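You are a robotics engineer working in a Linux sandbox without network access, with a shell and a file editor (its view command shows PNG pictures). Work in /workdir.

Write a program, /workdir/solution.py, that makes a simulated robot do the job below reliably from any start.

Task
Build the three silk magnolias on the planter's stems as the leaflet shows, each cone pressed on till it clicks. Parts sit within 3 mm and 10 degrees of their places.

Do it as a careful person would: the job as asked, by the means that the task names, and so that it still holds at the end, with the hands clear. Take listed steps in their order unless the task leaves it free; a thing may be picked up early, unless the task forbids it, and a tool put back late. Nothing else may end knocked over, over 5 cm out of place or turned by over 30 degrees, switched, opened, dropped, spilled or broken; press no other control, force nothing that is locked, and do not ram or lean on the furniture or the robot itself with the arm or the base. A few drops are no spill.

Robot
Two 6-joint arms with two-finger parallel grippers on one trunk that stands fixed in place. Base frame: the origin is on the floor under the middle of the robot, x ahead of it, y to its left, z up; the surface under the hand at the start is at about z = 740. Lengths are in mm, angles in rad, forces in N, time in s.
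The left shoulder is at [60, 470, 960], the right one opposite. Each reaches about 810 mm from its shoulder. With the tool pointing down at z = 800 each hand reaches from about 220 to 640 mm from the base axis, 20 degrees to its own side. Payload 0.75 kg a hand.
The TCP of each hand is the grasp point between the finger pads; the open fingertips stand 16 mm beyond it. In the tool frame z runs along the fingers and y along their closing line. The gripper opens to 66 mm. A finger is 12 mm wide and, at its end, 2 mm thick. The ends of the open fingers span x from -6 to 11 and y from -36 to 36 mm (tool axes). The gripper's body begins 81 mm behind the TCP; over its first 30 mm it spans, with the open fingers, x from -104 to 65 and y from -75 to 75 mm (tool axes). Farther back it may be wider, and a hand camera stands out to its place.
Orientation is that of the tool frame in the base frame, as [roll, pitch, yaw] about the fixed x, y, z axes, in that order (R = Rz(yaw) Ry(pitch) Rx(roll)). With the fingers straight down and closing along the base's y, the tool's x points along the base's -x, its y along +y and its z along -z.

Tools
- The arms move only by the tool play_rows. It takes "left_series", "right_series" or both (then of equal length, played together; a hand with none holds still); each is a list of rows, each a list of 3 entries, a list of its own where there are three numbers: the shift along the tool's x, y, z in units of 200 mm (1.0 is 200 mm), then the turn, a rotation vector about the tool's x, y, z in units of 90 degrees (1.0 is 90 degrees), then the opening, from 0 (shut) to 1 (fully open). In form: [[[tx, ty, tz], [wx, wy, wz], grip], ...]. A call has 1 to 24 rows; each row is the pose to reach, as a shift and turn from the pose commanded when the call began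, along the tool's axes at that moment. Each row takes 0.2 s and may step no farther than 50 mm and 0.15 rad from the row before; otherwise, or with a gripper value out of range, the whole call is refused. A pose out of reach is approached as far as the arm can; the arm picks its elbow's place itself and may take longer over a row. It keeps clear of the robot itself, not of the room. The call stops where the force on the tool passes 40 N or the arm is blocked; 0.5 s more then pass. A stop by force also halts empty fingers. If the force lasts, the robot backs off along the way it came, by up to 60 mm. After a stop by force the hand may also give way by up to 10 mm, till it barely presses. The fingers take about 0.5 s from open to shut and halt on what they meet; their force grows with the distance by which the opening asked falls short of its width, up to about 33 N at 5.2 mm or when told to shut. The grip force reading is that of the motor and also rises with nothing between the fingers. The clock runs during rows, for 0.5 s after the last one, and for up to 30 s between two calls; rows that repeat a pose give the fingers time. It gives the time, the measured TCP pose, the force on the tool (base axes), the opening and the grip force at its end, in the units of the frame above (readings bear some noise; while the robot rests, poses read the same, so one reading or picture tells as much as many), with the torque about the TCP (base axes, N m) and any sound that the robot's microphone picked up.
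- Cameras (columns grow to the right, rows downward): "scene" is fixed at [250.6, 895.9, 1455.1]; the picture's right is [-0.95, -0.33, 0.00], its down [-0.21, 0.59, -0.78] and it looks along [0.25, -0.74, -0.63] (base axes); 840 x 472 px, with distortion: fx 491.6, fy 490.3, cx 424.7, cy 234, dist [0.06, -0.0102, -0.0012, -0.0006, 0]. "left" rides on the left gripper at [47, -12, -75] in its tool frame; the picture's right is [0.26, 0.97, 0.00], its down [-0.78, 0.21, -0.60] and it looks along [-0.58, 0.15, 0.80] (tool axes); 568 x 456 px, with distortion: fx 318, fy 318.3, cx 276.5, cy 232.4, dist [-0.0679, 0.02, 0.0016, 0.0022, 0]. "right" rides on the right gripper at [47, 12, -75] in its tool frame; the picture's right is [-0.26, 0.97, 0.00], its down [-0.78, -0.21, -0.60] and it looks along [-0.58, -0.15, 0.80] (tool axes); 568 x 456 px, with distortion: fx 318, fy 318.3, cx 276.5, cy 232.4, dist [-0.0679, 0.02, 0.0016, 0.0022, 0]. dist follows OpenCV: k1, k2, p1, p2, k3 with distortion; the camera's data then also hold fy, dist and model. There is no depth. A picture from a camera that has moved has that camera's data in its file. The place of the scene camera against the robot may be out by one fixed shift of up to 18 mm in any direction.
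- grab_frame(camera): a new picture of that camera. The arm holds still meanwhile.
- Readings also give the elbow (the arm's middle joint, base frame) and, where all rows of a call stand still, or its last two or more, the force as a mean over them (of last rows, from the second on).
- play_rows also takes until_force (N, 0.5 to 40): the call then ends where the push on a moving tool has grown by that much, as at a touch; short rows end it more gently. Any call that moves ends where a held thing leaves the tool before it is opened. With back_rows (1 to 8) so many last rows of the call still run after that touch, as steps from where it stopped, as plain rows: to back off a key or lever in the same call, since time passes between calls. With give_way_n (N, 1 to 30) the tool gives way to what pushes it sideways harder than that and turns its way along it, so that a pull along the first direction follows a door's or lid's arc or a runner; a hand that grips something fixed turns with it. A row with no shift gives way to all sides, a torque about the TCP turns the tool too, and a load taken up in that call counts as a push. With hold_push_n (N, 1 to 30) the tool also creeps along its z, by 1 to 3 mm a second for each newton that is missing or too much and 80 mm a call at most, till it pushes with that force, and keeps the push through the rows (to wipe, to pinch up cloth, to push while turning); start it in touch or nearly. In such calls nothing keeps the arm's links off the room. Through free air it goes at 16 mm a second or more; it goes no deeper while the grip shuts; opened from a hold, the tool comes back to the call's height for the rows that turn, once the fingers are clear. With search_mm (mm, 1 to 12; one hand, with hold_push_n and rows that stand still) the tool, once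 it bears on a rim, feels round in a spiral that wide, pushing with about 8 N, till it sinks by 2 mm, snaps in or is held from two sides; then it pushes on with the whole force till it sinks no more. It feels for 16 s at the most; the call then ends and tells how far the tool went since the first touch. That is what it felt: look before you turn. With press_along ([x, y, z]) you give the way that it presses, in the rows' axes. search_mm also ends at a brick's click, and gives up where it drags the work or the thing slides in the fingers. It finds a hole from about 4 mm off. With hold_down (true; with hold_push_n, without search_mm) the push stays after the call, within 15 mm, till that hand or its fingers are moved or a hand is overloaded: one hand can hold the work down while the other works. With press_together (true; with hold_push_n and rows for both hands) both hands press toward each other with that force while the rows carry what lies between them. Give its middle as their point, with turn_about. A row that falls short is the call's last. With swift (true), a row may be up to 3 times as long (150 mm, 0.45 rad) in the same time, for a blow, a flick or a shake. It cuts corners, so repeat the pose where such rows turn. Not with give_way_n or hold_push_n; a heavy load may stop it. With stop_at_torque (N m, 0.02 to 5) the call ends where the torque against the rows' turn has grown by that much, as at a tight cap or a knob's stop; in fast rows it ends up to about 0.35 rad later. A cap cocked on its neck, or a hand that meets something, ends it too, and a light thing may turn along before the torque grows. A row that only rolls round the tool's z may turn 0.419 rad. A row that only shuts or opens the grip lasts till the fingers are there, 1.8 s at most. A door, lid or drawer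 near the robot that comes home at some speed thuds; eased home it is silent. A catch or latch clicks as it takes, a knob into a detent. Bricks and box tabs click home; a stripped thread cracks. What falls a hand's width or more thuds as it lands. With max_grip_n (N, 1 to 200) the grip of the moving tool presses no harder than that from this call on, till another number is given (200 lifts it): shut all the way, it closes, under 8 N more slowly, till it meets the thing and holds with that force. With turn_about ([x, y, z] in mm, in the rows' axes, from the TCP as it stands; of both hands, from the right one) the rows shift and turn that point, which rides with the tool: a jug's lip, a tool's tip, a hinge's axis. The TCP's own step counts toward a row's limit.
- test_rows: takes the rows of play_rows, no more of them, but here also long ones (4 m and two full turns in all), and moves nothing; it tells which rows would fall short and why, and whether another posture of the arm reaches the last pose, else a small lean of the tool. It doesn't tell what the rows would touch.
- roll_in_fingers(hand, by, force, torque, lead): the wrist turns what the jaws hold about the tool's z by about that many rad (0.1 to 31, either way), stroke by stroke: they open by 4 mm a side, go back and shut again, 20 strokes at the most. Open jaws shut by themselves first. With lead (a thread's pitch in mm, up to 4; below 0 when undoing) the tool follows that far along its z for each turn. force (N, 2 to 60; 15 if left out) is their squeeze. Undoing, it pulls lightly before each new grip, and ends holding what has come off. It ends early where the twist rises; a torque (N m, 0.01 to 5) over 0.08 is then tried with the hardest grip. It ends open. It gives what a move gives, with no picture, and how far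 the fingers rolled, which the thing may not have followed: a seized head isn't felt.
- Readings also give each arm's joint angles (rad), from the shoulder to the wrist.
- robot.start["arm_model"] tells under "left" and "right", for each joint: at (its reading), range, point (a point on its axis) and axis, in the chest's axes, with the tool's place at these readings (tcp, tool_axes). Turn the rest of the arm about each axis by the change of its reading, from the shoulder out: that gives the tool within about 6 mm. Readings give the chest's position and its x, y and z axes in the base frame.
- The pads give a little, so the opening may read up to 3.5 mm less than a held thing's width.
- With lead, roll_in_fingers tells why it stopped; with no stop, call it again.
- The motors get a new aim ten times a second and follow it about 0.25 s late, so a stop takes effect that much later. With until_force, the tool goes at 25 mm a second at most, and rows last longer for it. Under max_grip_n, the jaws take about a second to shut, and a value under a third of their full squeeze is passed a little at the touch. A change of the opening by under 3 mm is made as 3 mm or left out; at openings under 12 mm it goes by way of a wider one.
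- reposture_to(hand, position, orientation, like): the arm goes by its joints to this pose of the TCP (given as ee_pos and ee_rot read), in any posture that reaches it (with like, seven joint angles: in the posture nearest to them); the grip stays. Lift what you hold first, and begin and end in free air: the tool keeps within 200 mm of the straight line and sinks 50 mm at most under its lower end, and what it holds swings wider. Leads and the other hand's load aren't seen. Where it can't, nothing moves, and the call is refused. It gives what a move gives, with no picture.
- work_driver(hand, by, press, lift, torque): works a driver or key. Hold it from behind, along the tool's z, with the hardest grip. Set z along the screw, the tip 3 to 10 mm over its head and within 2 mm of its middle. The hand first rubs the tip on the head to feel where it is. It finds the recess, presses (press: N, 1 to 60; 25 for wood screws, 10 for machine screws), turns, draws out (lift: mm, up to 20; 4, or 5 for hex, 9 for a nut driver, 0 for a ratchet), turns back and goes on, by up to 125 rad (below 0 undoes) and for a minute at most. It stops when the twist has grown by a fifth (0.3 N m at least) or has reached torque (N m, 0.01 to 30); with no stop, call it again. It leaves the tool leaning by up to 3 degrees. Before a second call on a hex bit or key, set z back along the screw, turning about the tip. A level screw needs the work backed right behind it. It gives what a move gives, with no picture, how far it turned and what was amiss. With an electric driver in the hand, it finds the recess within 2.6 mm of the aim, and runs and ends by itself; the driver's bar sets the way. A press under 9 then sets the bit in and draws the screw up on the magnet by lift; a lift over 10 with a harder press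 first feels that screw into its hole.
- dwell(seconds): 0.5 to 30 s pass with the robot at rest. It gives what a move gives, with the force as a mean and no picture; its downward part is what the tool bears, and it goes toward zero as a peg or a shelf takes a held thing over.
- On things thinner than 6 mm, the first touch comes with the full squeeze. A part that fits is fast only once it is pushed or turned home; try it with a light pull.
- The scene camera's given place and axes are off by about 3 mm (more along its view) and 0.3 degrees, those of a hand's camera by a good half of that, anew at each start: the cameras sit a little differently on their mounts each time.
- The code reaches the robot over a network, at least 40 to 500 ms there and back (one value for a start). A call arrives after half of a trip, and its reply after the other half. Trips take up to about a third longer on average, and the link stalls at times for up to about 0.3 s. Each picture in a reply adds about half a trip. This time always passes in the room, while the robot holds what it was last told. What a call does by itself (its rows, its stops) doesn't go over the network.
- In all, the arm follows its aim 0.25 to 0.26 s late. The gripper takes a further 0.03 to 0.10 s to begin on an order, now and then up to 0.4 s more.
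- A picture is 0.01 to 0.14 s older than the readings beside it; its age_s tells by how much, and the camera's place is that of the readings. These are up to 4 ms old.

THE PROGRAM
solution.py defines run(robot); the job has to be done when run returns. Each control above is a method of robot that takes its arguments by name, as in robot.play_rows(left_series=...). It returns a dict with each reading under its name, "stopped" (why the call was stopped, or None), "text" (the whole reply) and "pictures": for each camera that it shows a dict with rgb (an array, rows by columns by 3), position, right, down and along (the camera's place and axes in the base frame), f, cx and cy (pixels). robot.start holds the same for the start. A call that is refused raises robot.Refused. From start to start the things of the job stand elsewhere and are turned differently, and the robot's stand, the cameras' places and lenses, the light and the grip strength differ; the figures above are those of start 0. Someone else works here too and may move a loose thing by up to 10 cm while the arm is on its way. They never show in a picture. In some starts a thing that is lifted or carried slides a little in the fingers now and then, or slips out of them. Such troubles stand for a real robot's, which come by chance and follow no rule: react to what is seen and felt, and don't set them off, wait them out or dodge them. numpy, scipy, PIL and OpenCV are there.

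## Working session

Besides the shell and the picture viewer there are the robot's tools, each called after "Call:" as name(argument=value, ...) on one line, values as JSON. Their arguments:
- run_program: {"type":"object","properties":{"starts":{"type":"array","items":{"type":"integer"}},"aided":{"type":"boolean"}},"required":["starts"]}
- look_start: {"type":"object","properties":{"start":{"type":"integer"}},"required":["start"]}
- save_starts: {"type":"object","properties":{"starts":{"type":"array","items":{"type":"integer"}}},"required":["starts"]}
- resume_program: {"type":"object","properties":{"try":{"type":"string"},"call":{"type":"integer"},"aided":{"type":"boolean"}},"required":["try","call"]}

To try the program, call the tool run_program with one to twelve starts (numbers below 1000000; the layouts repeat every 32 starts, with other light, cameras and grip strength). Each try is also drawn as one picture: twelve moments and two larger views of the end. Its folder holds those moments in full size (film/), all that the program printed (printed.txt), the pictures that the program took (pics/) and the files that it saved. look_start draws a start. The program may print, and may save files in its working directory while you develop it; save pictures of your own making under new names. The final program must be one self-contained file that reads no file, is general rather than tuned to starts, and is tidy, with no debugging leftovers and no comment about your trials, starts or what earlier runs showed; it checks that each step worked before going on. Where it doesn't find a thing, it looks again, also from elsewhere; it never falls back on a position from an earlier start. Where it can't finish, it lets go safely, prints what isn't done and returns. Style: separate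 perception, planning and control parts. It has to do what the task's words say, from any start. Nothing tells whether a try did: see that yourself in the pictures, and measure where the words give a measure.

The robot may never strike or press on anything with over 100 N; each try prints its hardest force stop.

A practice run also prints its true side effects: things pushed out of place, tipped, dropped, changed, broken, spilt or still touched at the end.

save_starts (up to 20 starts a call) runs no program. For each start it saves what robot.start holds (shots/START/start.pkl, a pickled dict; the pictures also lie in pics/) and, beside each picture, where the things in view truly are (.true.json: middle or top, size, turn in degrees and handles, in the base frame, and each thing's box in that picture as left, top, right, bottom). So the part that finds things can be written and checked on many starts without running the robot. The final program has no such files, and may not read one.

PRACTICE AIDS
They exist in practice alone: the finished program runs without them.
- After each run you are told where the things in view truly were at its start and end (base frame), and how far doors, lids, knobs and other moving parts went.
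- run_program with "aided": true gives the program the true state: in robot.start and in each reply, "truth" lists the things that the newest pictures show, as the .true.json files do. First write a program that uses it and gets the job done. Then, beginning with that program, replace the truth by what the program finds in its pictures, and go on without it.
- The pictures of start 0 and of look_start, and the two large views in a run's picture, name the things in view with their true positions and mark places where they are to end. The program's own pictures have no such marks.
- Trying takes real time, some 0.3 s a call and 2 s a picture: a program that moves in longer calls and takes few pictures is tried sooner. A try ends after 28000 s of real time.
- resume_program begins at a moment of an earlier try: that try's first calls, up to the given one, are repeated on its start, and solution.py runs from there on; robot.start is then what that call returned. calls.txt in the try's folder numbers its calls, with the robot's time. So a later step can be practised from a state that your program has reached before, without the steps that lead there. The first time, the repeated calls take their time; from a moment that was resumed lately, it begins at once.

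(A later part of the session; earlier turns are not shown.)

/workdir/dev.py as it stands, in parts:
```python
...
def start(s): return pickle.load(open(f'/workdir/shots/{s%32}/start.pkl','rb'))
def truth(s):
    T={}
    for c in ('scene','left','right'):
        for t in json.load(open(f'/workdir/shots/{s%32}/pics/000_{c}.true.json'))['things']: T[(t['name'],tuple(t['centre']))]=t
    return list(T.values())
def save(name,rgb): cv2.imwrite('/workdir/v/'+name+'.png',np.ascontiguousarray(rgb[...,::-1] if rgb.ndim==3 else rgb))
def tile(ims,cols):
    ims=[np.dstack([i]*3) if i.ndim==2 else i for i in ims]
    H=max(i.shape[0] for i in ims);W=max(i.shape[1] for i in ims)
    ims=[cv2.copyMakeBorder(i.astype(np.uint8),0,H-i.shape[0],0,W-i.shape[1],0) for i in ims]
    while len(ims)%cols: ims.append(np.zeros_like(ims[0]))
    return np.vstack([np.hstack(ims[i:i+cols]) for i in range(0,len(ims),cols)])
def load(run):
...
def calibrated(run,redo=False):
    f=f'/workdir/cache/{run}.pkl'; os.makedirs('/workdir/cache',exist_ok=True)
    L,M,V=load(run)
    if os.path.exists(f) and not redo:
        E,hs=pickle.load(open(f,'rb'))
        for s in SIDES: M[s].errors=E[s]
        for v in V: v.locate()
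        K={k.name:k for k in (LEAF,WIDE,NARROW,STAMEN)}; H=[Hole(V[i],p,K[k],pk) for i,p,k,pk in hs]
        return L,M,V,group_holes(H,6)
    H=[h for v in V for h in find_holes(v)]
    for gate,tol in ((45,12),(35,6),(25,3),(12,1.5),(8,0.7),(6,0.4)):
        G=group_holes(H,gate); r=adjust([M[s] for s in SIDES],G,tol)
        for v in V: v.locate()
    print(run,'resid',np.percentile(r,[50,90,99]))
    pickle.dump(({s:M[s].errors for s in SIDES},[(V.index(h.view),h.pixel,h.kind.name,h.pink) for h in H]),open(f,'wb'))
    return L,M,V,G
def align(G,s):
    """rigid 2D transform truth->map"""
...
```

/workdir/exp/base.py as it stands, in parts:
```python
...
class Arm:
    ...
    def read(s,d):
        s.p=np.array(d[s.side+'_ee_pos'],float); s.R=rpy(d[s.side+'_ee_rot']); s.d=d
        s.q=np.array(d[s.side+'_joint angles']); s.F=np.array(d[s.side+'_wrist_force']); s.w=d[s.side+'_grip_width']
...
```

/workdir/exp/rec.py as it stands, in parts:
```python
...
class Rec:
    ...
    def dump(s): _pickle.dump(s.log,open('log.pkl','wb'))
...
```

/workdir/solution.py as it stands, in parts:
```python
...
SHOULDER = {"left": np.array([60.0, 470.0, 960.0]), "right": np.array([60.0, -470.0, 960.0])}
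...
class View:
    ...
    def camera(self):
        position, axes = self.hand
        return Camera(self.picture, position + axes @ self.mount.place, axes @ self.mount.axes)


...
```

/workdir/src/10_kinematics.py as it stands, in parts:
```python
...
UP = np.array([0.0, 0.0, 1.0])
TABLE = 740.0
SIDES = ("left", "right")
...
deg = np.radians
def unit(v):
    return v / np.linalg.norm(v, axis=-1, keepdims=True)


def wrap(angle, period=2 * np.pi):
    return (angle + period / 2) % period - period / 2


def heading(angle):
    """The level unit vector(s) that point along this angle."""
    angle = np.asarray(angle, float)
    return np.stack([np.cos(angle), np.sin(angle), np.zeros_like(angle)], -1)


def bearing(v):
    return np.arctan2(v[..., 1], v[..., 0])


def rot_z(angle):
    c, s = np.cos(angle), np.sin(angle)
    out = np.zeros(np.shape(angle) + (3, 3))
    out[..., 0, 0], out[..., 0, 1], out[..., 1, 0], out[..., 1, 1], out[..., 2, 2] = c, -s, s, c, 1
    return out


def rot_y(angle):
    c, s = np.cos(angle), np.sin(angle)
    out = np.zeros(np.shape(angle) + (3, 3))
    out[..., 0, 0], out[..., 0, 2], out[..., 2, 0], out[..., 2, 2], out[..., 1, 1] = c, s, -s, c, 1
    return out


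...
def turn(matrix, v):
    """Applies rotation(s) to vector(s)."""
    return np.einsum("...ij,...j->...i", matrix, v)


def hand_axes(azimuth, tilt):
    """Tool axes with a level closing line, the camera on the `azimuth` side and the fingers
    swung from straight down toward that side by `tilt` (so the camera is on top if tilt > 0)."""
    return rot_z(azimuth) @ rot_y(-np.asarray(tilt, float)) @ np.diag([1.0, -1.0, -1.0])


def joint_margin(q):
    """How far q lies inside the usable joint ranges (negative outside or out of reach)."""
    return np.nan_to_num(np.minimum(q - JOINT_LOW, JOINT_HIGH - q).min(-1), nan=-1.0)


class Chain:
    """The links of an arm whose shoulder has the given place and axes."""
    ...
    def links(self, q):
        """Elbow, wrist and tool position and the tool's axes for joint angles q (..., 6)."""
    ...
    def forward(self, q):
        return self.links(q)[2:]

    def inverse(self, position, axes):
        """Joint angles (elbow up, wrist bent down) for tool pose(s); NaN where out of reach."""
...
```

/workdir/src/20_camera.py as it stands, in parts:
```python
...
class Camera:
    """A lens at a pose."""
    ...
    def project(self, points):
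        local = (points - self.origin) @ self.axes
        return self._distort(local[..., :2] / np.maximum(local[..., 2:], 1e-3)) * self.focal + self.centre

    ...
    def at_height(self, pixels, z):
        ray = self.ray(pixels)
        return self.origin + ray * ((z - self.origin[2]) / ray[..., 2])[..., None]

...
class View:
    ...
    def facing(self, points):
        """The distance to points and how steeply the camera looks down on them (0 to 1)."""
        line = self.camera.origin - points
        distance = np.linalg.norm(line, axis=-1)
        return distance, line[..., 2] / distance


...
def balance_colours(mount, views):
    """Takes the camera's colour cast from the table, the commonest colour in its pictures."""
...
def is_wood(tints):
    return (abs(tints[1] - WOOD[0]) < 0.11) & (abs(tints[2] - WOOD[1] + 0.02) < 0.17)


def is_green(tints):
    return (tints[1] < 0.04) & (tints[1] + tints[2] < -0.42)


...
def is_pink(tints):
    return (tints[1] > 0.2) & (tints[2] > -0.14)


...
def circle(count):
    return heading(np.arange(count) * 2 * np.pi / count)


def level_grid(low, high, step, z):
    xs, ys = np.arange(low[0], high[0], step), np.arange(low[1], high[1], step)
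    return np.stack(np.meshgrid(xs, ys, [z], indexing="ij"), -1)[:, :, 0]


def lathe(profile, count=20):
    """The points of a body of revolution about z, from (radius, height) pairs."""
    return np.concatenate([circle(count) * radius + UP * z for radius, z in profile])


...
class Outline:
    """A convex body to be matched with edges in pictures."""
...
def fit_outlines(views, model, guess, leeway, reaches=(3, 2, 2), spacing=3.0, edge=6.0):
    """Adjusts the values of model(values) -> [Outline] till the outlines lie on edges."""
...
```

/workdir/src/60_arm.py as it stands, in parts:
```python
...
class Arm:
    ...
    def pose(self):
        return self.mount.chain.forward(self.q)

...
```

```bash
cd /workdir && cat > src/30_parts.py <<'E'


# =============================================================================
# Perception: the parts
# =============================================================================

@dataclass(frozen=True)
class Kind:
    name: str
    radius: float       # of the whole part, seen from above
    height: float       # of the whole part as it lies on the table
    hub: float          # the length of its hub, which is what it adds to a stem
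    width: float        # between the fingers
    tips: float         # how high over the table the fingertips stay when they take it
    lobes: int          # its leaves or petals
    notch: float = 0.0  # the radius between two lobes
    brim: float = 0.0   # the height of the lobes' outline


LEAF = Kind("leaf pair", 59.0, 12.0, 12.0, 13.0, 4.5, 2, 12.0, 5.0)
WIDE = Kind("wide petal ring", 55.0, 23.0, 12.0, 13.0, 4.5, 6, 44.0, 20.0)
NARROW = Kind("narrow petal ring", 41.0, 32.0, 12.0, 13.0, 4.5, 6, 31.0, 25.0)
STAMEN = Kind("stamen ring", 12.0, 10.0, 10.0, 22.0, 2.0, 0)
CONE = Kind("cone", 13.0, 16.0, 24.0, 15.5, 1.5, 0)
LAYERS = (LEAF, WIDE, NARROW, STAMEN, CONE)
HOLE_RADIUS = 3.55
CONE_BODY = lathe([(7.25, 0), (7.75, 4), (7.85, 9), (7.5, 14), (5.8, 19), (3.65, 22), (0.7, 24.2)], 14)
CONE_REST = deg(92)         # a cone's lean from upright as it lies
GREENER = (-0.75, 1, 0)


@dataclass(eq=False)
class Part:
    kind: Kind
    pink: bool
    origin: np.ndarray      # the lower mouth of its hole
    axes: np.ndarray        # z runs up its hole, x to the tip of a leaf or petal

    @classmethod
    def lying(cls, kind, pink, middle, yaw):
        if kind is not CONE:
            return cls(kind, pink, np.array([*middle[:2], TABLE]), rot_z(yaw))
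        axes = rot_z(yaw) @ rot_y(CONE_REST)
        return cls(kind, pink, np.array([*middle[:2], TABLE + 8]) - 12 * axes[:, 2], axes)

    @property
    def middle(self):
        return self.origin + self.axes[:, 2] * self.kind.hub / 2

    @property
    def yaw(self):
        return bearing(self.axes[:, 2 if self.kind is CONE else 0])

    @property
    def sort(self):
        return self.kind, self.pink

    def __str__(self):
        return ("pink " if self.pink else "") + self.kind.name


@dataclass(eq=False)
class Hole:
    """The hole in a part's hub, as one picture shows it."""
    view: View
    pixel: np.ndarray
    kind: Kind
    pink: bool

    @property
    def place(self):
        return self.view.camera.at_height(self.pixel, TABLE + self.kind.hub)


def fit_hole(view, centre, axes=np.eye(3)):
    """The middle of a hub's hole near `centre`, in the plane of the hub's top, or None."""
    rim = circle(32)
    fit = fit_outlines([view], lambda v: [Outline(centre + (rim * v[2] + [v[0], v[1], 0]) @ axes.T, (0, -1, 0))],
                       [0, 0, HOLE_RADIUS], [3, 3, 1], reaches=(2.5, 2, 1.5), spacing=2.0)
    if fit.share < 0.7 or fit.tried < 18 or not 2.7 < fit.values[2] < 4.4:
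        return None
    return centre + axes @ [fit.values[0], fit.values[1], 0]


def name_hub(view, centre):
    """Tells from the colours round a hole which part it belongs to: (kind, is it pink) or None."""
    def share(test, radius, rise):
        tints = view.tints(centre + circle(48) * radius + UP * rise)
        seen = np.isfinite(tints[0])
        return test(tints)[seen].mean() if seen.sum() >= 14 else np.nan

    if share(is_yellow, 5.5, 0) > 0.7:
        return (STAMEN, False) if share(is_yellow, 22, -10) < 0.3 else None
    if not share(lambda t: (t[1] < 0.13) & (t[2] < -0.24), 5.1, 0) > 0.6:
        return None
    for test, pink in ((is_pink, True), (is_cream, False)):
        if share(test, 22, -5) > 0.75:
            wide, narrow = share(test, 45, 2), share(test, 45, 20)
            if wide > 0.8:
                return (WIDE, pink) if share(test, 64, 8) < 0.5 else None
            return (NARROW, pink) if narrow < 0.3 and wide < 0.6 else None
    leafy = 0.08 < share(is_green, 38, -6) < 0.5 and share(is_wood, 22, -12) > 0.25
    return (LEAF, False) if leafy else None


def find_holes(view, low=WORK_LOW, high=WORK_HIGH):
    """All hub holes that a picture shows on the table between two corners."""
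    grid = level_grid(low, high, 1.0, TABLE + 11.5)
    light = cv2.GaussianBlur(view.tints(grid)[0], (5, 5), 0.7)
    ring = np.min([np.roll(light, step, (0, 1)) for step in np.round(circle(12)[:, :2] * 5.1).astype(int)], 0)
    depth = np.nan_to_num(ring - light)
    holes = []
    for centre in grid[(depth > 0.4) & (depth == ndimage.maximum_filter(depth, 7))]:
        distance, steepness = view.facing(centre)
        centre = fit_hole(view, centre) if distance < 540 and steepness > 0.66 else None
        named = None if centre is None else name_hub(view, centre)
        if named:
            holes.append(Hole(view, view.camera.project(centre), *named))
    return holes


def find_turn(views, part):
    """How far the lobes that the pictures show are turned about the part's z from its x,
    and how well they match the outline (1 at best)."""
    kind = part.kind
    angles = np.arange(360) * np.pi / 180
    radii = np.linspace(max(kind.notch - 2, 24), kind.radius + 2, 12)[:, None]
    points = part.origin + (radii[..., None] * heading(angles) + UP * kind.brim) @ part.axes.T
    test = is_green if kind is LEAF else is_pink if part.pink else is_cream
    votes = np.array([np.where(np.isfinite(tints[0]), 2.0 * test(tints) - 1, 0)
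                      for tints in (view.tints(points) for view in views)])
    across = wrap(angles, 2 * np.pi / kind.lobes) / min(np.pi / kind.lobes, deg(25 if kind is LEAF else 30))
    edge = kind.notch + (kind.radius - kind.notch) * np.sqrt(np.maximum(1 - across ** 2, 0))
    pattern = np.tanh((edge - radii) / 2)
    match = np.fft.irfft(np.fft.rfft(votes.sum(0)) * np.conj(np.fft.rfft(pattern))).sum(0)
    match = ndimage.gaussian_filter1d(match, 1.5, mode="wrap")
    return wrap(angles[np.argmax(match)], 2 * np.pi / kind.lobes), match.max() / max(abs(votes).sum(), 1200)


def find_green_spots(view, low=WORK_LOW, high=WORK_HIGH):
    """Where a picture shows something green of a cone's size on the bare table."""
    grid = level_grid(low, high, 1.5, TABLE + 8)
    labels, _ = ndimage.label(ndimage.binary_opening(is_green(view.tints(grid)), iterations=2))
    spots = []
    for k, box in enumerate(ndimage.find_objects(labels)):
        cells = grid[box][labels[box] == k + 1]
        middle = cells.mean(0)
        distance, steepness = view.facing(middle)
        around = view.tints(middle + circle(24) * 19)
        if (80 < len(cells) < 290 and np.linalg.norm(cells - middle, axis=1).max() < 19
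                and distance < 540 and steepness > 0.62
                and is_wood(around).mean() > 0.45 and is_green(around).mean() < 0.1):
            spots.append(middle)
    return spots


def fit_cone(views, middle):
    """The lying cone near `middle`, or None."""
    def model(values):
        cone = Part.lying(CONE, False, values, values[2])
        return [Outline(cone.origin + CONE_BODY @ cone.axes.T, GREENER)]

    fits = [fit_outlines(views, model, [*middle[:2], yaw], [3, 3, 0.6], (5, 3, 2, 2), 2.0, 3.0)
            for yaw in np.arange(6) * np.pi / 3]
    best = max(fits, key=lambda fit: fit.found)
    return Part.lying(CONE, False, best.values, best.values[2]) if best.share > 0.55 and best.found > 15 else None
E
cat > src/32_planter.py <<'E'


# =============================================================================
# Perception: the planter
# =============================================================================

STEMS = (-1, 0, 1)


@dataclass
class Planter:
    """Its place and turn, and the parts on each of its stems."""
    pose: np.ndarray        # x, y, yaw
    stacks: dict = field(default_factory=lambda: {stem: [] for stem in STEMS})

    BOX = (140.0, 42.5, 57.0)       # half length, half width, height
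    SOIL = (131.9, 34.35, 56.2)
    PIN_LENGTH = 55.0

    def collar(self, stem):
        return (np.array([*self.pose[:2], TABLE + (115.0 if stem else 160.0)])
                + 124.0 * stem * heading(self.pose[2]))

    def tip(self, stem):
        return self.collar(stem) + UP * self.PIN_LENGTH

    def seat(self, stem):
        """Where the next part on this stem comes to rest."""
        return self.collar(stem) + UP * sum(part.kind.hub for part in self.stacks[stem])

    def pin_outline(self, stem, shift=(0.0, 0.0)):
        bare = self.tip(stem)[2] - self.seat(stem)[2] - 1
        return Outline(self.tip(stem) + [*shift, 0] + lathe([(3.0, -bare), (3.0, -2.6), (1.9, 0.0)]))

    def soil_outline(self):
        corners = np.array([[1, 1, 1], [1, -1, 1], [-1, -1, 1], [-1, 1, 1]]) * self.SOIL
        return Outline([*self.pose[:2], TABLE] + corners @ rot_z(self.pose[2]).T, (-0.5, 0, -0.5), self.shows)

    def shows(self, view, points):
        """Which points the flowers leave in view."""
        clear = np.ones(points.shape[:-1], bool)
        for stem, stack in self.stacks.items():
            if stack:
                middle = self.collar(stem) + UP * 25
                rays = unit(points - view.camera.origin)
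                clear &= np.linalg.norm(np.cross(rays, middle - view.camera.origin), axis=-1) > 55
        return clear

    def fit(self, views, reaches):
        """Fits the pose to the edges of the soil."""
        return fit_outlines(views, lambda pose: [Planter(pose, self.stacks).soil_outline()],
                            self.pose, [10, 10, 0.1], reaches)

    def fit_pin(self, views, stem):
        """Fits how far a stem's pin stands from where it is expected."""
        return fit_outlines(views, lambda shift: [self.pin_outline(stem, shift)], [0, 0], [3, 3],
                            (6, 4, 3, 2), 2.0, 5.0)


def seek_planter(views):
    """The rough pose (x, y, yaw) of the oblong of dark soil."""
    step = 4.0
    grid = level_grid(WORK_LOW, WORK_HIGH, step, TABLE + Planter.SOIL[2])
    tints = np.stack([view.tints(grid) for view in views], 1)
    soil = (is_green(tints).sum(0) - is_wood(tints).sum(0)) / (np.isfinite(tints[0]).sum(0) + 0.5)
    cells = level_grid((-144, -144), (145, 145), step, 0.0)
    best = (-np.inf, None)
    for yaw in deg(np.arange(0, 180, 3)):
        inside = (abs(cells @ rot_z(yaw))[..., :2] < Planter.SOIL[:2]).all(-1)
        score = cv2.filter2D(soil, -1, inside / inside.sum(), borderType=cv2.BORDER_CONSTANT)
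        if score.max() > best[0]:
            best = score.max(), np.array([*grid.reshape(-1, 3)[np.argmax(score), :2], yaw])
    return best[1]
E
sed -i 's/^TABLE = 740.0/TABLE = 740.0\nWORK_LOW, WORK_HIGH = (230.0, -520.0), (850.0, 620.0)     # the corners of the table area in reach/' src/10_kinematics.py
sed -i 's/h.kind.name,h.pink/h.kind.name,h.pink/' dev.py
cat > t.py <<'E'
exec(open('dev.py').read())
for s in (0,5,13,19):
    L,M,V,G=calibrated(f'012_start{s}',True); f,ang,sd=align(G,s)
    V=[v for side in SIDES for v in [v for v in V if v.mount.side==side][:9]]
    t=time.time(); P=Planter(seek_planter(V)); a=P.pose; F=P.fit(V,(10,6,4,3,2)); T=[t for t in truth(s) if t['name']=='stem planter'][0]
    print('planter',a,F.values[:2]-f(T['centre'][:2]),wrap(F.values[2]-ang-deg(T['yaw']),np.pi),F.share,time.time()-t)
    t=time.time(); S=[(v,p) for v in V for p in find_green_spots(v)]; print(time.time()-t,[(p[:2].round()) for v,p in sorted(S,key=lambda x:x[1][0])],[t['centre'][:2] for t in truth(s) if 'cone' in t['name']])
    o=[]
    for g in G:
        if g[0].kind.lobes:
            c=np.mean([h.place for h in g],0); T=min(truth(s),key=lambda t:np.linalg.norm(f(t['centre'][:2])-c[:2])); p=Part.lying(g[0].kind,g[0].pink,c,0)
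            r=np.array([find_turn([h.view],p) for h in g]); e=np.degrees(wrap(r[:,0]-ang-deg(T['yaw']),2*np.pi/p.kind.lobes))
            a,q=find_turn([h.view for h in g],p)
            o.append('%s%d max%.1f q%.2f-%.2f all%.1f'%(p.kind.name[:2],len(g),abs(e).max(),r[:,1].min(),r[:,1].max(),np.degrees(wrap(a-ang-deg(T['yaw']),2*np.pi/p.kind.lobes))))
    print(o)
E
python3 t.py
```

```text
012_start0 resid [0.15 0.28 0.39]
planter [610.   128.     1.68] [ 0.17 -0.53] -0.006559578858028603 0.8118279569892473 0.49646425247192383
1.0995771884918213 [array([ 302., -269.]), array([ 302., -269.]), array([ 302., -270.]), array([390., 144.]), array([390., 142.]), array([390., 144.]), array([391., 142.]), array([391., 142.]), array([391., 143.]), array([391., 143.]), array([ 394., -184.]), array([ 394., -184.]), array([ 394., -185.]), array([ 395., -185.]), array([ 395., -184.])] [[394.0, -187.0], [394.0, 140.0], [302.0, -269.0]]
['na6 max0.6 q0.59-0.74 all-0.4', 'na11 max0.6 q0.62-0.75 all0.6', 'le14 max0.6 q0.69-0.93 all0.6', 'le5 max0.6 q0.90-0.93 all-0.4', 'le14 max1.6 q0.71-0.94 all0.6', 'wi10 max1.4 q0.70-0.76 all-0.4', 'na10 max3.6 q0.66-0.76 all0.6', 'wi8 max2.4 q0.71-0.76 all0.6', 'wi8 max1.6 q0.68-0.76 all0.6']
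012_start5 resid [0.15 0.32 0.59]
planter [522.  68.   0.] [ 0.21 -0.42] 0.006663637759878105 0.8758217677136596 0.3146989345550537
0.8065340518951416 [array([318., -81.]), array([318., -81.]), array([318., -80.]), array([318., -81.]), array([318., -81.]), array([318., -81.]), array([318., -81.]), array([319., -81.]), array([319., -82.]), array([483., 190.]), array([484., 189.]), array([484., 189.]), array([484., 188.]), array([484., 188.]), array([484., 188.]), array([484., 188.]), array([484., 188.]), array([531., -13.]), array([531., -13.]), array([532., -13.]), array([532., -14.]), array([532., -13.]), array([532., -14.]), array([533., -14.]), array([584., -26.])] [[530.0, -10.0], [318.0, -79.0], [483.0, 189.0]]
['na10 max1.5 q0.66-0.76 all0.5', 'na3 max0.5 q0.67-0.74 all0.5', 'na13 max2.5 q0.67-0.75 all0.5', 'wi13 max1.5 q0.67-0.76 all0.5', 'wi5 max2.5 q0.68-0.76 all0.5', 'wi8 max2.5 q0.66-0.76 all0.5', 'le7 max1.5 q0.91-0.95 all0.5', 'le9 max0.5 q0.92-0.94 all0.5', 'le13 max2.5 q0.90-0.94 all0.5']
012_start13 resid [0.16 0.32 0.39]
planter [546.   128.     1.57] [-0.04 -0.15] 0.008069790137247956 0.8469032707028532 0.4249684810638428
1.0364174842834473 [array([444.,  45.]), array([445.,  44.]), array([445.,  46.]), array([445.,  44.]), array([445.,  43.]), array([445.,  44.]), array([445.,  44.]), array([445.,  44.]), array([445.,  43.]), array([445.,  43.]), array([636., 317.]), array([663., 193.]), array([663., 193.]), array([663., 193.]), array([663., 193.]), array([663., 193.]), array([664., 192.]), array([666., 121.]), array([666., 122.]), array([666., 122.]), array([666., 123.]), array([666., 122.]), array([666., 124.]), array([666., 123.]), array([666., 121.])] [[669.0, 119.0], [665.0, 193.0], [449.0, 41.0]]
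['na11 max0.8 q0.69-0.76 all0.8', 'na14 max5.2 q0.66-0.77 all0.8', 'na10 max0.8 q0.64-0.76 all0.8', 'wi12 max5.2 q0.66-0.76 all-0.2', 'wi6 max0.8 q0.70-0.74 all0.8', 'wi8 max2.2 q0.56-0.75 all-0.2', 'le7 max1.8 q0.91-0.95 all-0.2', 'le4 max0.2 q0.92-0.93 all-0.2', 'le14 max1.8 q0.86-0.95 all0.8']
012_start19 resid [0.16 0.38 0.58]
planter [446.    88.     1.26] [ 0.32 -0.56] 0.002240443159443384 0.9004629629629629 0.4922058582305908
1.0807433128356934 [array([317., 334.]), array([ 516., -213.]), array([587., 118.]), array([588., 118.]), array([588., 118.]), array([588., 118.]), array([588., 118.]), array([588., 119.]), array([588., -12.]), array([589., 120.]), array([589., 119.]), array([590., 119.]), array([590., 119.]), array([620., 217.]), array([621., 218.]), array([621., 217.]), array([621., 217.]), array([621., 217.]), array([621., 218.]), array([621., 217.]), array([622., 216.])] [[615.0, 218.0], [314.0, 333.0], [582.0, 116.0]]
['wi2 max2.8 q0.63-0.70 all1.8', 'wi4 max1.2 q0.71-0.75 all-0.2', 'wi8 max1.8 q0.66-0.76 all0.8', 'na11 max4.8 q0.61-0.76 all0.8', 'na13 max1.2 q0.66-0.75 all-0.2', 'na5 max0.8 q0.62-0.70 all0.8', 'le6 max1.2 q0.93-0.93 all-0.2', 'le10 max0.8 q0.92-0.95 all-0.2', 'le14 max1.8 q0.91-0.94 all0.8']
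```

```bash
cd /workdir && cat > src/40_scene.py <<'E'


# =============================================================================
# Perception: the whole scene
# =============================================================================

class Ground:
    """Where the table is bare, and how high whatever else there is may stand."""

    STEP = 5.0
    CLUTTER = 25.0      # the height granted to unknown things
    SLOPE = 2.5         # of the leaflet, which leans back from its lower edge

    def __init__(self):
        self.grid = level_grid(WORK_LOW, WORK_HIGH, self.STEP, TABLE)
        self.wood = np.zeros(self.grid.shape[:2], bool)
        self.known = self.wood.copy()
        self._derive()

    def add_views(self, views):
        for view in views:
            wood = is_wood(view.tints(self.grid)) & (view.facing(self.grid)[1] > 0.45)
            self.wood |= ndimage.binary_opening(wood, np.ones((4, 4)))
        self._derive()

    def add_blocks(self, blocks):
        """Notes that the table is hidden by known things only round these blocks."""
        self.known |= (block_distances(self.grid, blocks) < 15).any(-1)
        self._derive()

    def _derive(self):
        foreign = ndimage.binary_opening(np.pad(~(self.wood | self.known), 3, "edge"), np.ones((3, 3)))
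        foreign = foreign[3:-3, 3:-3]
        self.level = ~foreign & ndimage.binary_fill_holes(ndimage.binary_closing(self.wood, np.ones((3, 3))))
        flanked = (self.wood.cumsum(1) > 0) & (self.wood[:, ::-1].cumsum(1)[:, ::-1] > 0)
        behind = foreign & (flanked | ~self.wood.any(1, keepdims=True)) & (self.grid[..., 0] > 640)
        behind[-1] = True
        labels, _ = ndimage.label(ndimage.binary_opening(np.pad(behind, 6, "edge"), np.ones((7, 7)))[6:-6, 6:-6])
        leaflet = np.isin(labels, labels[-1][labels[-1] > 0])
        rise = self.SLOPE * self.STEP * np.cumsum(leaflet, axis=0)
        self.height = TABLE + ndimage.maximum_filter(np.maximum(self.CLUTTER * foreign, rise), 3)

    def cells(self, points):
        index = np.round((points[..., :2] - WORK_LOW) / self.STEP).astype(int)
        return tuple(np.moveaxis(np.clip(index, 0, np.array(self.wood.shape) - 1), -1, 0))


def block_distances(points, blocks):
    """Level distances from points to upright blocks with round corners, each given as
    (x, y, yaw, half length, half width, corner radius, top)."""
    x, y, yaw, length, width, radius, _ = np.array(blocks, np.float32).T
    dx, dy = (points[..., k, None].astype(np.float32) - at for k, at in enumerate((x, y)))
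    along = abs(dx * np.cos(yaw) + dy * np.sin(yaw)) - length
    across = abs(dy * np.cos(yaw) - dx * np.sin(yaw)) - width
    return np.hypot(np.maximum(along, 0), np.maximum(across, 0)) - radius


def part_block(part):
    top = part.origin[2] + part.kind.height if part.axes[2, 2] > 0.7 and part.kind is not CONE else part.middle[2] + 12
    radius = {LEAF: 16.5, CONE: 8.0}.get(part.kind, part.kind.radius)
    return (*part.middle[:2], part.yaw, part.kind.radius - radius, 0.0, radius, top)


def planter_blocks(planter, without_stem=None):
    x, y, yaw = planter.pose
    blocks = [(x, y, yaw, *planter.BOX[:2], 0.0, TABLE + planter.BOX[2])]
    for stem in STEMS:
        if stem:
            blocks.append((*(planter.collar(stem) - 22 * stem * heading(yaw))[:2], yaw, 22.0, 0.0, 4.0, TABLE + 95))
        if stem != without_stem:
            blocks.append((*planter.tip(stem)[:2], 0.0, 0.0, 0.0, 8.0, planter.tip(stem)[2]))
            blocks.extend(part_block(part) for part in planter.stacks[stem])
    return blocks


class Scene:
    """Where everything is, as far as the pictures have shown."""

    def __init__(self):
        self.loose = []         # the parts that lie about
        self.planter = None
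        self.ground = Ground()

    def blocks(self, without_part=None, without_stem=None):
        return ([part_block(part) for part in self.loose if part is not without_part]
                + (planter_blocks(self.planter, without_stem) if self.planter else []))
E
cat > src/50_plan.py <<'E'


# =============================================================================
# Planning: room for the arm
# =============================================================================

# Balls that cover the hand, as (x, y, z, radius) in tool axes; a finger's y counts from its inner face.
FINGER_BALLS = np.array([[-3.5, 1, 14, 3.5], [3.5, 1, 14, 3.5], [-2, 4, 4, 6], [4, 4, 4, 6], [0, 7, -10, 9],
                         [7, 7, -10, 9], [4, 12, -28, 14], [14, 12, -28, 14], [8, 18, -50, 20],
                         [22, 18, -50, 20], [10, 22, -70, 24]])
BODY_BALLS = np.array([[50, 14, -84, 29], [0, 52, -102, 30], [0, 20, -102, 30], [-45, 5, -105, 28],
                       [-82, 3, -102, 27], [-98, 15, -87, 12], [-98, 15, -117, 12], [-75, 15, -87, 12],
                       [0, 8, -145, 45], [0, 3, -200, 44]])
FOREARM_RADIUS = 38.0


class Room:
    """Tells how far the arm stays from everything."""

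    def __init__(self, scene, without_part=None, without_stem=None):
        self.blocks = np.array(scene.blocks(without_part, without_stem) or [[0.0] * 7])
        self.ground = scene.ground

    def clearance(self, chain, q, opening, load=None):
        """The least gap for each posture in q (n, 6); `load` adds balls in tool axes."""
        half = np.concatenate([FINGER_BALLS + [0, opening / 2, 0, 0], BODY_BALLS])
        balls = np.concatenate([half, half * [1, -1, 1, 1]] + ([] if load is None else [load]))
        elbow, wrist, position, axes = chain.links(q)
        forearm = wrist[:, None] + (elbow - wrist)[:, None] * np.linspace(0.15, 0.75, 5)[:, None]
        centres = np.concatenate([position[:, None] + balls[:, :3] @ np.swapaxes(axes, 1, 2), forearm], 1)
        radii = np.r_[balls[:, 3], [FOREARM_RADIUS] * 5]
        over_ground = centres[..., 2] - self.ground.height[self.ground.cells(centres)] - radii
        fingertips = np.r_[balls[:, 2] > 0, [False] * 5]
        gaps = (over_ground + 20 * fingertips).min(1)
        for block in self.blocks:
            near = centres[..., 2] - radii < block[6] + 30
            if near.any():
                beside = block_distances(centres[near], [block])[:, 0]
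                above = centres[near][:, 2] - block[6]
                distances = np.full(near.shape, 99.0)
                distances[near] = np.hypot(np.maximum(beside, 0), np.maximum(above, 0))
                gaps = np.minimum(gaps, np.where(near, distances - radii, 30).min(1))
        return gaps


def find_route(chain, room, start, goal, opening, load=None):
    """Postures that lead from start to goal, straight in joint space, well clear of everything."""
    def detours(q):
        position, axes = chain.forward(q)
        back = unit((chain.shoulder - position) * [1, 1, 0])
        options = np.array([chain.inverse(position + back * retreat + UP * max(height - position[2], 0), axes)
                            for retreat in (0, 60, 160) for height in (0, 900, 1010, 1050)])
        return np.unique(options[joint_margin(options) > -0.03], axis=0)

    def travel(a, b):
        return abs((b - a) * [600, 600, 400, 150, 200, 120]).max(-1)

    def leg(a, b):
        steps = np.linspace(a, b, int(travel(a, b) / 14) + 2)
        return room.clearance(chain, steps, opening, load), np.linspace(0, travel(a, b), len(steps))

    def end_leg(end, via):
        """Near its ends a route may be as tight as the end itself."""
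        gaps, run = leg(end, via)
        return (gaps - np.minimum(gaps[0] - 2 + 0.1 * run, wanted)).min()

    for wanted in (22.0, 10.0, 3.0):
        outs, ins = ([via for via in [end, *detours(end)] if end_leg(end, via) >= 0] for end in (start, goal))
        pairs = sorted(((a, b) for a in outs for b in ins),
                       key=lambda ab: travel(start, ab[0]) + travel(*ab) + travel(ab[1], goal))
        for a, b in pairs:
            gaps, run = leg(a, b)
            needed = np.minimum(np.minimum(gaps[0] + 0.1 * run, gaps[-1] + 0.1 * run[::-1]) - 2, wanted)
            if (gaps >= needed).all():
                route = [start, a, b, goal]
                return [q for last, q in zip(route, route[1:]) if travel(last, q) > 1] or [goal]
    return None


# =============================================================================
# Planning: how to take a part and bring it to its stem
# =============================================================================

AZIMUTHS = deg(np.arange(0, 360, 5.0))
HUB_TILTS = deg(np.arange(10, 46, 5.0))
CONE_TILTS = deg(np.arange(-50, 46, 5.0))
PAD = np.array([0.0, 0.0, 10.0])        # the point between the pads that is set on a part's axis
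HOVER = 55.0                            # over a part on the table
PIN_HOVER = 20.0                        # of a held part over a pin's tip
SLACK = 8.0                             # the fingers' opening beyond a part's width


def grasp_pose(part, azimuth, tilt):
    """The tool pose(s) for taking a part that lies on the table."""
    axes = hand_axes(azimuth, tilt)
    rise = part.kind.tips + 6 * (abs(np.sin(tilt)) + np.cos(tilt))
    floor = part.middle[2] - (8 if part.kind is CONE else part.kind.hub / 2)
    point = np.array([*part.middle[:2], floor]) + UP * np.asarray(rise)[..., None]
    return point - axes @ PAD, axes


@dataclass
class Hold:
    """How a part sits in the hand: its origin and axes in the tool's axes."""
    part: Part
    origin: np.ndarray
    axes: np.ndarray

    @classmethod
    def of(cls, part, position, axes):
        return cls(part, turn(np.swapaxes(axes, -1, -2), part.origin - position), np.swapaxes(axes, -1, -2) @ part.axes)

    def hand_pose(self, origin, axes):
        """The tool pose that gives the part this pose."""
        tool = axes @ np.swapaxes(self.axes, -1, -2)
        return origin - turn(tool, self.origin), tool

    def part_at(self, position, axes):
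        return Part(self.part.kind, self.part.pink, position + axes @ self.origin, axes @ self.axes)

    def balls(self):
        kind = self.part.kind
        rim = circle(2 if kind is LEAF else 10) * max(kind.radius - 14, 0) + UP * (kind.brim or kind.hub / 2)
        points = np.concatenate([rim, rim * [0.5, 0.5, 0.6]])
        return np.c_[self.origin + points @ self.axes.T, np.full(len(points), 16.0)]


@dataclass
class Move:
    """One arm takes a part with the given hand pose and brings it to a stem or a spot on the table."""
    side: str
    azimuth: float          # of the hand as it takes the part, from the part's own yaw
    tilt: float
    goal: Part              # the part as it is to end
    stem: int = None
    cost: float = 0.0


def upright_axes(kind, azimuth):
    """A part's axes on a stem. A cone's x is set so that it rises from lying with this yaw."""
    return rot_z(azimuth + np.pi) if kind is CONE else rot_z(azimuth)


class Planner:
    """Searches hand poses on a grid of tilts and azimuths, for either arm."""

    def __init__(self, scene, chains):
        self.scene, self.chains = scene, chains

    def _costs(self, room, opening, positions, axes, rises):
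        """The cost (side, ...) of hand poses that must be good at each of the rises."""
        costs = np.full((len(SIDES),) + positions.shape[:-1], np.inf)
        for side, out in zip(SIDES, costs):
            chain = self.chains[side]
            q = np.array([chain.inverse(positions + UP * rise, axes) for rise in rises])
            margin = joint_margin(q).min(0)
            usable = margin > 0
            if usable.any():
                gap = np.min([room.clearance(chain, level[usable], opening) for level in q], axis=0)
                wrist = abs(q[0][usable][:, [3, 5]]).sum(1)
                out[usable] = np.where(gap > 0, 4 * np.exp(-np.maximum(gap, 0) / 5) + 0.3 * wrist
                                       + 1.5 * np.exp(-margin[usable] / 0.08), np.inf)
        return costs

    def _table_costs(self, part, room):
        """The cost (side, tilt, azimuth from the part's yaw) of taking or leaving a lying part."""
        tilts = (CONE_TILTS if part.kind is CONE else HUB_TILTS)[:, None]
        positions, axes = grasp_pose(part, part.yaw + AZIMUTHS, tilts + 0 * AZIMUTHS)
        costs = self._costs(room, part.kind.width + SLACK, positions, axes, (0.0, HOVER))
        return costs + (0.0 if part.kind is CONE else ((tilts - deg(28)) / deg(14)) ** 2)

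    def _stem_costs(self, part, stem):
        """The cost (side, tilt, azimuth from the planter's yaw) of setting a part on a stem."""
        planter, room = self.scene.planter, Room(self.scene, part, stem)
        tilts = (CONE_TILTS if part.kind is CONE else HUB_TILTS)[:, None] + 0 * AZIMUTHS
        hold = Hold.of(part, *grasp_pose(part, part.yaw + 0 * tilts, tilts))
        positions, axes = hold.hand_pose(planter.seat(stem), upright_axes(part.kind, planter.pose[2] + AZIMUTHS))
        lift = planter.tip(stem)[2] - planter.seat(stem)[2] + PIN_HOVER
        costs = self._costs(room, part.kind.width + SLACK, positions, axes, (0.0, lift))
        if part.kind is CONE:
            costs += np.where(tilts < deg(-32), ((tilts + deg(46)) / deg(8)) ** 2, np.inf)
        return costs
E
cat > off.py <<'E'
exec(open('dev.py').read())
KN={'leaf pair':LEAF,'wide petal ring':WIDE,'narrow petal ring':NARROW,'stamen ring':STAMEN,'flower cone':CONE}
class SceneView(View):
    def __init__(s,p):
        s.picture=p; s.camera=Camera(p); s.image=cv2.GaussianBlur(np.asarray(p['rgb'],np.float32),(0,0),.6)
        class m: cast=np.zeros(3)
        s.mount=m; balance_colours(m,[s])
def true_scene(s):
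    S=Scene(); v=SceneView(start(s)['pictures']['scene'])
    for t in truth(s):
        if t['name']=='stem planter': S.planter=Planter(np.array([*t['centre'][:2],deg(t['yaw'])]))
        elif t['name'] in KN:
            k=KN[t['name']]; c=np.array(t['centre']); pink=False
            S.loose.append(Part.lying(k,pink,c,deg(t['yaw'])))
    for k in (WIDE,NARROW):
        ps=[p for p in S.loose if p.kind is k]
        sc=[max(is_pink(SceneView(pp).tints(p.middle+circle(30)*25+UP*5)).mean() if n=='scene' else is_pink(SceneView(pp).tints(p.middle+circle(30)*25+UP*5)).mean()*.9 for n,pp in start(s)['pictures'].items()) for p in ps]
        ps[int(np.argmax(sc))].pink=True
    g=S.ground; g.add_views([v]); X,Y=g.grid[...,0],g.grid[...,1]
    g.wood|=(X>270)&(X<660)&(Y>-300)&(Y<520)
    for p in S.loose: g.wood|=(np.hypot(X-p.middle[0],Y-p.middle[1])<75)
    g.wood|=(X>660)&(abs(Y+290)<20)
    g.add_blocks(S.blocks()); return S
CH={s:Chain(SHOULDER[s]) for s in SIDES}
E
cat > t.py <<'E'
exec(open('off.py').read())
import warnings; warnings.simplefilter('ignore')
SC=[true_scene(s) for s in range(32)]; pickle.dump(SC,open('scenes.pkl','wb'))
ims=[]
for s,S in enumerate(SC):
    P=Planner(S,CH); o=[]
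    for p in S.loose:
        c=P._table_costs(p,Room(S,p))
        if p.kind is CONE: c=c[:,:,[0,36]]
        if not np.isfinite(c).any(): o.append('%s(%d,%d)'%(p.kind.name[:4],*p.middle[:2]))
    pins=[]
    for k in (LEAF,CONE):
        p=[p for p in S.loose if p.kind is k][0]
        if k is CONE:
            for st in STEMS:
                for kk in LAYERS[:4]: S.planter.stacks[st].append(Part(kk,False,S.planter.seat(st),rot_z(S.planter.pose[2])))
        for st in STEMS:
            c=np.isfinite(P._stem_costs(p,st)); T=np.degrees(CONE_TILTS if k is CONE else HUB_TILTS)
            pins.append('/'.join('%s%d:%d'%(SIDES[i][0],abs(T[c[i].any(1)]).min(),c[i].any(0).sum()) for i in range(2) if c[i].any()) or 'NONE')
    print(s,len(S.loose),S.planter.pose[:2],'%.0f'%np.degrees(S.planter.pose[2]),pins,o)
    ims.append(np.clip((S.ground.height-740)*2+60*~S.ground.level,0,255)[::-1,::-1])
save('a',tile(ims,8))
E
time python3 t.py
```

```text
0 15 [612. 124.] 97 ['NONE', 'l29:18', 'l10:32', 'l35:5/r35:10', 'l35:23', 'l35:32'] []
1 15 [547.  29.] -120 ['l25:21', 'l29:18/r40:6', 'l35:11/r10:32', 'l35:23', 'l35:21/r35:16', 'l35:14/r35:32'] []
2 15 [519. -52.] -94 ['l14:27/r45:3', 'l40:10/r20:24', 'r10:49', 'l35:28/r35:7', 'l35:16/r35:26', 'r35:36'] ['leaf(654,104)', 'cone(628,-35)']
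3 15 [605. -78.] -106 ['l45:6', 'r35:14', 'r10:32', 'l35:14', 'r35:19', 'r35:33'] []
4 15 [570.  82.] -79 ['l10:43', 'l25:20', 'r35:15', 'l35:36', 'l35:24/r35:4', 'l35:2/r35:18'] []
5 15 [520.  71.] -1 ['l10:63/r20:24', 'l20:26/r45:4', 'l40:5', 'l35:38/r35:25', 'l35:28/r35:14', 'l35:8'] ['cone(530,-10)']
6 15 [523. 117.] 91 ['l29:13/r25:20', 'l10:30', 'l10:63', 'l35:11/r35:23', 'l35:30/r35:5', 'l35:34'] ['cone(619,52)']
7 15 [518.  29.] -156 ['l35:9', 'l25:21/r35:13', 'l10:28/r10:35', 'l35:12', 'l35:24/r35:18', 'l35:26/r35:34'] []
8 15 [572.  67.] -89 ['l10:32', 'l29:18', 'r25:20', 'l35:32', 'l35:23/r35:8', 'l35:5/r35:22'] []
9 15 [526. -18.] -89 ['l10:30', 'l35:13/r29:18', 'r10:33', 'l35:32/r35:2', 'l35:18/r35:22', 'r35:34'] []
10 15 [568. -77.] -108 ['l35:12', 'r25:21', 'r10:48', 'l35:18', 'l35:6/r35:24', 'r35:39'] []
11 15 [531.  17.] -91 ['l10:32', 'l29:17/r35:12', 'r10:30', 'l35:33', 'l35:22/r35:18', 'l35:1/r35:30'] ['cone(627,-34)']
12 15 [578. -69.] -80 ['l25:22/r45:3', 'r29:18', 'r14:27', 'l35:24/r35:9', 'l35:5/r35:22', 'r35:27'] []
13 15 [550. 125.] -93 ['l10:44', 'l14:27', 'l29:14/r29:16', 'l35:33', 'l35:28', 'l35:11/r35:20'] ['cone(669,118)', 'cone(665,193)']
14 15 [513. -22.] -5 ['l10:32/r10:35', 'l35:15/r25:20', 'r45:3', 'l35:32/r35:34', 'l35:20/r35:24', 'r35:6'] []
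15 15 [568. 239.] -104 ['l10:39', 'l10:33', 'l10:24', 'l35:27', 'l35:34', 'l35:20/r35:6'] ['leaf(603,-9)']
16 15 [538. 155.] 80 ['l20:19/r35:16', 'l10:31', 'l10:53', 'l35:16/r35:20', 'l35:33', 'l35:31'] []
17 15 [518.  85.] -90 ['l10:63', 'l14:28', 'l35:10/r20:24', 'l35:35', 'l35:30/r35:13', 'l35:9/r35:26'] []
18 15 [568.  55.] -108 ['l14:24', 'l29:18', 'l40:6/r14:25', 'l35:26', 'l35:22/r35:11', 'l35:11/r35:28'] []
19 15 [443.  90.] 71 ['l10:20/r10:39', 'l10:41/r35:13', 'l10:63', 'l35:17/r35:36', 'l35:37/r35:20', 'l35:33'] ['leaf(609,23)', 'cone(582,116)']
20 15 [497.  57.] -87 ['l10:63', 'l14:27/r40:11', 'l35:7/r10:29', 'l35:37', 'l35:28/r35:18', 'l35:8/r35:30'] []
21 15 [536.  74.] -93 ['l10:40', 'l20:23', 'l40:6/r20:25', 'l35:34', 'l35:26/r35:11', 'l35:10/r35:26'] ['leaf(645,43)', 'cone(713,-190)', 'cone(544,-109)']
22 15 [559. -17.] -96 ['l20:25', 'l40:10/r35:13', 'r10:32', 'l35:26', 'l35:17/r35:19', 'r35:32'] []
23 15 [572.   5.] -62 ['l10:32', 'l40:8/r40:8', 'r29:17', 'l35:33/r35:6', 'l35:18/r35:16', 'r35:19'] []
24 15 [571. -19.] 100 ['r20:24', 'l45:6/r35:13', 'l14:27', 'r35:27', 'l35:15/r35:18', 'l35:28/r35:2'] []
25 15 [469.  27.] 139 ['r25:20', 'l14:26/r25:20', 'l10:63/r25:18', 'r35:20', 'l35:28/r35:24', 'l35:46/r35:18'] []
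26 15 [583. 118.] 112 ['NONE', 'l25:22', 'l10:62', 'l45:1/r35:10', 'l35:26', 'l35:39'] []
27 15 [458. 179.] 91 ['l10:25/r29:20', 'l10:70', 'l10:63', 'l35:17/r35:22', 'l35:44', 'l35:40'] []
28 15 [511.  70.] -91 ['l10:63', 'l14:28/r45:7', 'l35:9/r14:27', 'l35:34', 'l35:29/r35:16', 'l35:9/r35:28'] ['stam(615,102)', 'cone(628,-29)']
29 15 [541. -29.] -102 ['l20:24', 'l40:10/r29:19', 'r10:42', 'l35:26', 'l35:17/r35:22', 'r35:36'] []
30 15 [569.   0.] 96 ['r20:24', 'l40:10/r40:11', 'l14:28', 'r35:26', 'l35:17/r35:16', 'l35:28'] []
31 15 [564.  45.] 92 ['r20:24', 'l29:17', 'l10:31', 'l35:1/r35:25', 'l35:20/r35:13', 'l35:32'] ['cone(586,-155)']
real	0m41.835s
user	0m40.766s
sys	0m1.199s
```

```bash
cd /workdir && cat > t.py <<'E'
exec(open('off.py').read())
import warnings; warnings.simplefilter('ignore')
SC=pickle.load(open('scenes.pkl','rb'))
HUB_TILTS=CONE_TILTS=deg(np.arange(-50,51,5.))
for s,S in enumerate(SC):
    P=Planner(S,CH)
    for p in S.loose:
        if p.middle[0]<500: continue
        c=np.isfinite(P._table_costs(p,Room(S,p)))
        if c.sum()<12:
            S2=Scene(); S2.planter=S.planter; S2.ground=S.ground; c2=np.isfinite(P._table_costs(p,Room(S2)))
            S2.planter=None; c3=np.isfinite(P._table_costs(p,Room(S2)))
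            print(s,S.planter.pose[:2],'%s(%d,%d)'%(p.kind.name[:4],*p.middle[:2]),c.sum(),sorted(set(np.degrees(HUB_TILTS[np.nonzero(c)[1]]).round().astype(int).tolist())),'planter only',c2.sum(),'nothing',c3.sum(),sorted(set(np.degrees(HUB_TILTS[np.nonzero(c3)[1]]).round().astype(int).tolist())))
E
time python3 t.py
```

```text
2 [519. -52.] leaf(654,104) 8 [-40, -35] planter only 25 nothing 38 [-50, -45, -40, -35, 40, 45]
2 [519. -52.] cone(628,-35) 0 [] planter only 0 nothing 0 []
6 [523. 117.] cone(619,52) 0 [] planter only 0 nothing 18 [-45, -40, 40]
11 [531.  17.] cone(627,-34) 0 [] planter only 0 nothing 0 []
13 [550. 125.] cone(669,118) 0 [] planter only 0 nothing 11 [-45, -40, 40]
13 [550. 125.] cone(665,193) 0 [] planter only 0 nothing 102 [-45, -40, -35, -30, -25, 25, 30, 35, 40]
15 [568. 239.] leaf(603,-9) 6 [-50, -45] planter only 8 nothing 8 [-50, -45, 45]
17 [518.  85.] leaf(615,146) 9 [20, 25, 30] planter only 9 nothing 222 [-50, -45, -40, -35, -30, -25, -20, 20, 25, 30, 35, 40, 45]
19 [443.  90.] leaf(609,23) 4 [-45, -40] planter only 4 nothing 17 [-50, -45, -40, 45]
19 [443.  90.] narr(701,-158) 11 [-50, -45, 45] planter only 11 nothing 11 [-50, -45, 45]
21 [536.  74.] leaf(645,43) 0 [] planter only 0 nothing 0 []
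21 [536.  74.] cone(713,-190) 0 [] planter only 4 nothing 4 [-45]
22 [559. -17.] leaf(758,-326) 8 [-50, -45, 45] planter only 8 nothing 8 [-50, -45, 45]
28 [511.  70.] stam(615,102) 0 [] planter only 0 nothing 121 [-50, -45, -40, -35, -30, -25, 25, 30, 35, 40]
28 [511.  70.] cone(628,-29) 0 [] planter only 0 nothing 0 []
real	0m12.201s
user	0m11.919s
sys	0m0.472s
```

```bash
cd /workdir && cat > t.py <<'E'
exec(open('off.py').read())
import warnings; warnings.simplefilter('ignore')
SC=pickle.load(open('scenes.pkl','rb'))
S=SC[2]; p=[p for p in S.loose if abs(p.middle[0]-628)<1][0]
S2=Scene(); S2.ground=S.ground
for side in SIDES:
  for t in (-50,-45,-40,-35,35,40,45):
    az=bearing(p.middle-SHOULDER[side])+(np.pi if t<0 else 0)
    pos,ax=grasp_pose(p,az,deg(t)); q=CH[side].inverse(pos,ax); q2=CH[side].inverse(pos+55*UP,ax)
    print(side,t,q,joint_margin(q),joint_margin(q2),Room(S2).clearance(CH[side],q[None],24) if np.isfinite(q).all() else '')
print(start(2)['arm_model']['left']['range'], start(2)['arm_model']['left']['at'])
E
time python3 t.py
```

```text
left -50 [-0.73  1.44  0.32 -0.    0.5   0.  ] -0.30284075948831735 -0.1361465955828145 [-0.93]
left -45 [-0.73   nan   nan   nan   nan   nan] -1.0 -1.0 
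left -40 [-0.73   nan   nan   nan   nan   nan] -1.0 -1.0 
left -35 [-0.73   nan   nan   nan   nan   nan] -1.0 -1.0 
left 35 [-0.73   nan   nan   nan   nan   nan] -1.0 -1.0 
left 40 [-0.73   nan   nan   nan   nan   nan] -1.0 -1.0 
left 45 [-0.73   nan   nan   nan   nan   nan] -1.0 -1.0 
right -50 [ 0.65  1.13  0.98  0.    0.16 -0.  ] -0.11744527394857893 -0.04109094000788105 [-0.93]
right -45 [ 0.65  1.15  0.88  0.    0.33 -0.  ] -0.012564222924544621 0.10149259899648277 [6.18]
right -40 [ 0.65  1.19  0.75  0.    0.5  -0.  ] -0.054315822061700825 0.05451144532011454 [7.77]
right -35 [ 0.65  1.27  0.54  0.    0.71 -0.  ] -0.13320847247150458 -0.028442761222110535 [9.22]
right 35 [ 0.65  1.27  0.54  0.    0.71 -3.14] -0.19159265358979294 -0.19159265358979294 [13.24]
right 40 [ 0.65  1.19  0.75 -0.    0.5   3.14] -0.19159265358979294 -0.19159265358979294 [5.27]
right 45 [ 0.65  1.15  0.88 -0.    0.33  3.14] -0.19159265358979294 -0.19159265358979294 [-6.72]
[[-3.05433, 3.05433], [-1.81514, 1.22173], [0.0, 0.0], [0.03491, 3.10669], [-3.05433, 3.05433], [-1.8326, 2.19911], [-3.05433, 3.05433]] [0.77283, 0.37629, 0.0, 1.33919, 0.00279, 1.44269, 0.76707]
real	0m0.658s
user	0m0.750s
sys	0m0.099s
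```

```bash
cd /workdir && sed -i 's/^JOINT_LOW = .*/JOINT_LOW = np.array([-2.0, -1.6, 0.42, -2.7, 0.22, -2.95])/; s/^JOINT_HIGH = .*/JOINT_HIGH = np.array([2.0, 1.2, 2.75, 2.7, 2.08, 2.95])/' src/10_kinematics.py && cat > t.py <<'E'
exec(open('off.py').read())
import warnings; warnings.simplefilter('ignore')
SC=pickle.load(open('scenes.pkl','rb'))
HUB_TILTS=CONE_TILTS=deg(np.arange(-55,46,5.))
for s,S in enumerate(SC):
    P=Planner(S,CH)
    for p in S.loose:
        if p.middle[0]<500: continue
        c=np.isfinite(P._table_costs(p,Room(S,p)))
        if c.sum()<12:
            S2=Scene(); S2.planter=S.planter; S2.ground=S.ground; c2=np.isfinite(P._table_costs(p,Room(S2)))
            S2.planter=None; c3=np.isfinite(P._table_costs(p,Room(S2)))
            print(s,S.planter.pose[:2],'%s(%d,%d)'%(p.kind.name[:4],*p.middle[:2]),c.sum(),sorted(set(np.degrees(HUB_TILTS[np.nonzero(c)[1]]).round().astype(int).tolist())),'planter only',c2.sum(),'nothing',c3.sum(),sorted(set(np.degrees(HUB_TILTS[np.nonzero(c3)[1]]).round().astype(int).tolist())))
E
time python3 t.py
```

```text
2 [519. -52.] cone(628,-35) 0 [] planter only 0 nothing 11 [-45, -40, 40]
6 [523. 117.] cone(619,52) 0 [] planter only 0 nothing 46 [-45, -40, -35, 35, 40]
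11 [531.  17.] cone(627,-34) 0 [] planter only 0 nothing 10 [-45, -40]
13 [550. 125.] cone(669,118) 0 [] planter only 0 nothing 34 [-45, -40, -35, 35, 40]
13 [550. 125.] cone(665,193) 4 [30, 35] planter only 4 nothing 136 [-45, -40, -35, -30, -25, 25, 30, 35, 40]
19 [443.  90.] leaf(609,23) 9 [-45, -40, -35] planter only 9 nothing 44 [-50, -45, -40, -35, 40, 45]
21 [536.  74.] leaf(645,43) 0 [] planter only 0 nothing 14 [-50, -45, 45]
21 [536.  74.] cone(713,-190) 0 [] planter only 19 nothing 19 [-45, -40, 40]
28 [511.  70.] stam(615,102) 2 [35, 40] planter only 2 nothing 153 [-50, -45, -40, -35, -30, -25, 25, 30, 35, 40]
28 [511.  70.] cone(628,-29) 0 [] planter only 0 nothing 6 [-45]
real	0m8.676s
user	0m8.486s
sys	0m0.384s
```

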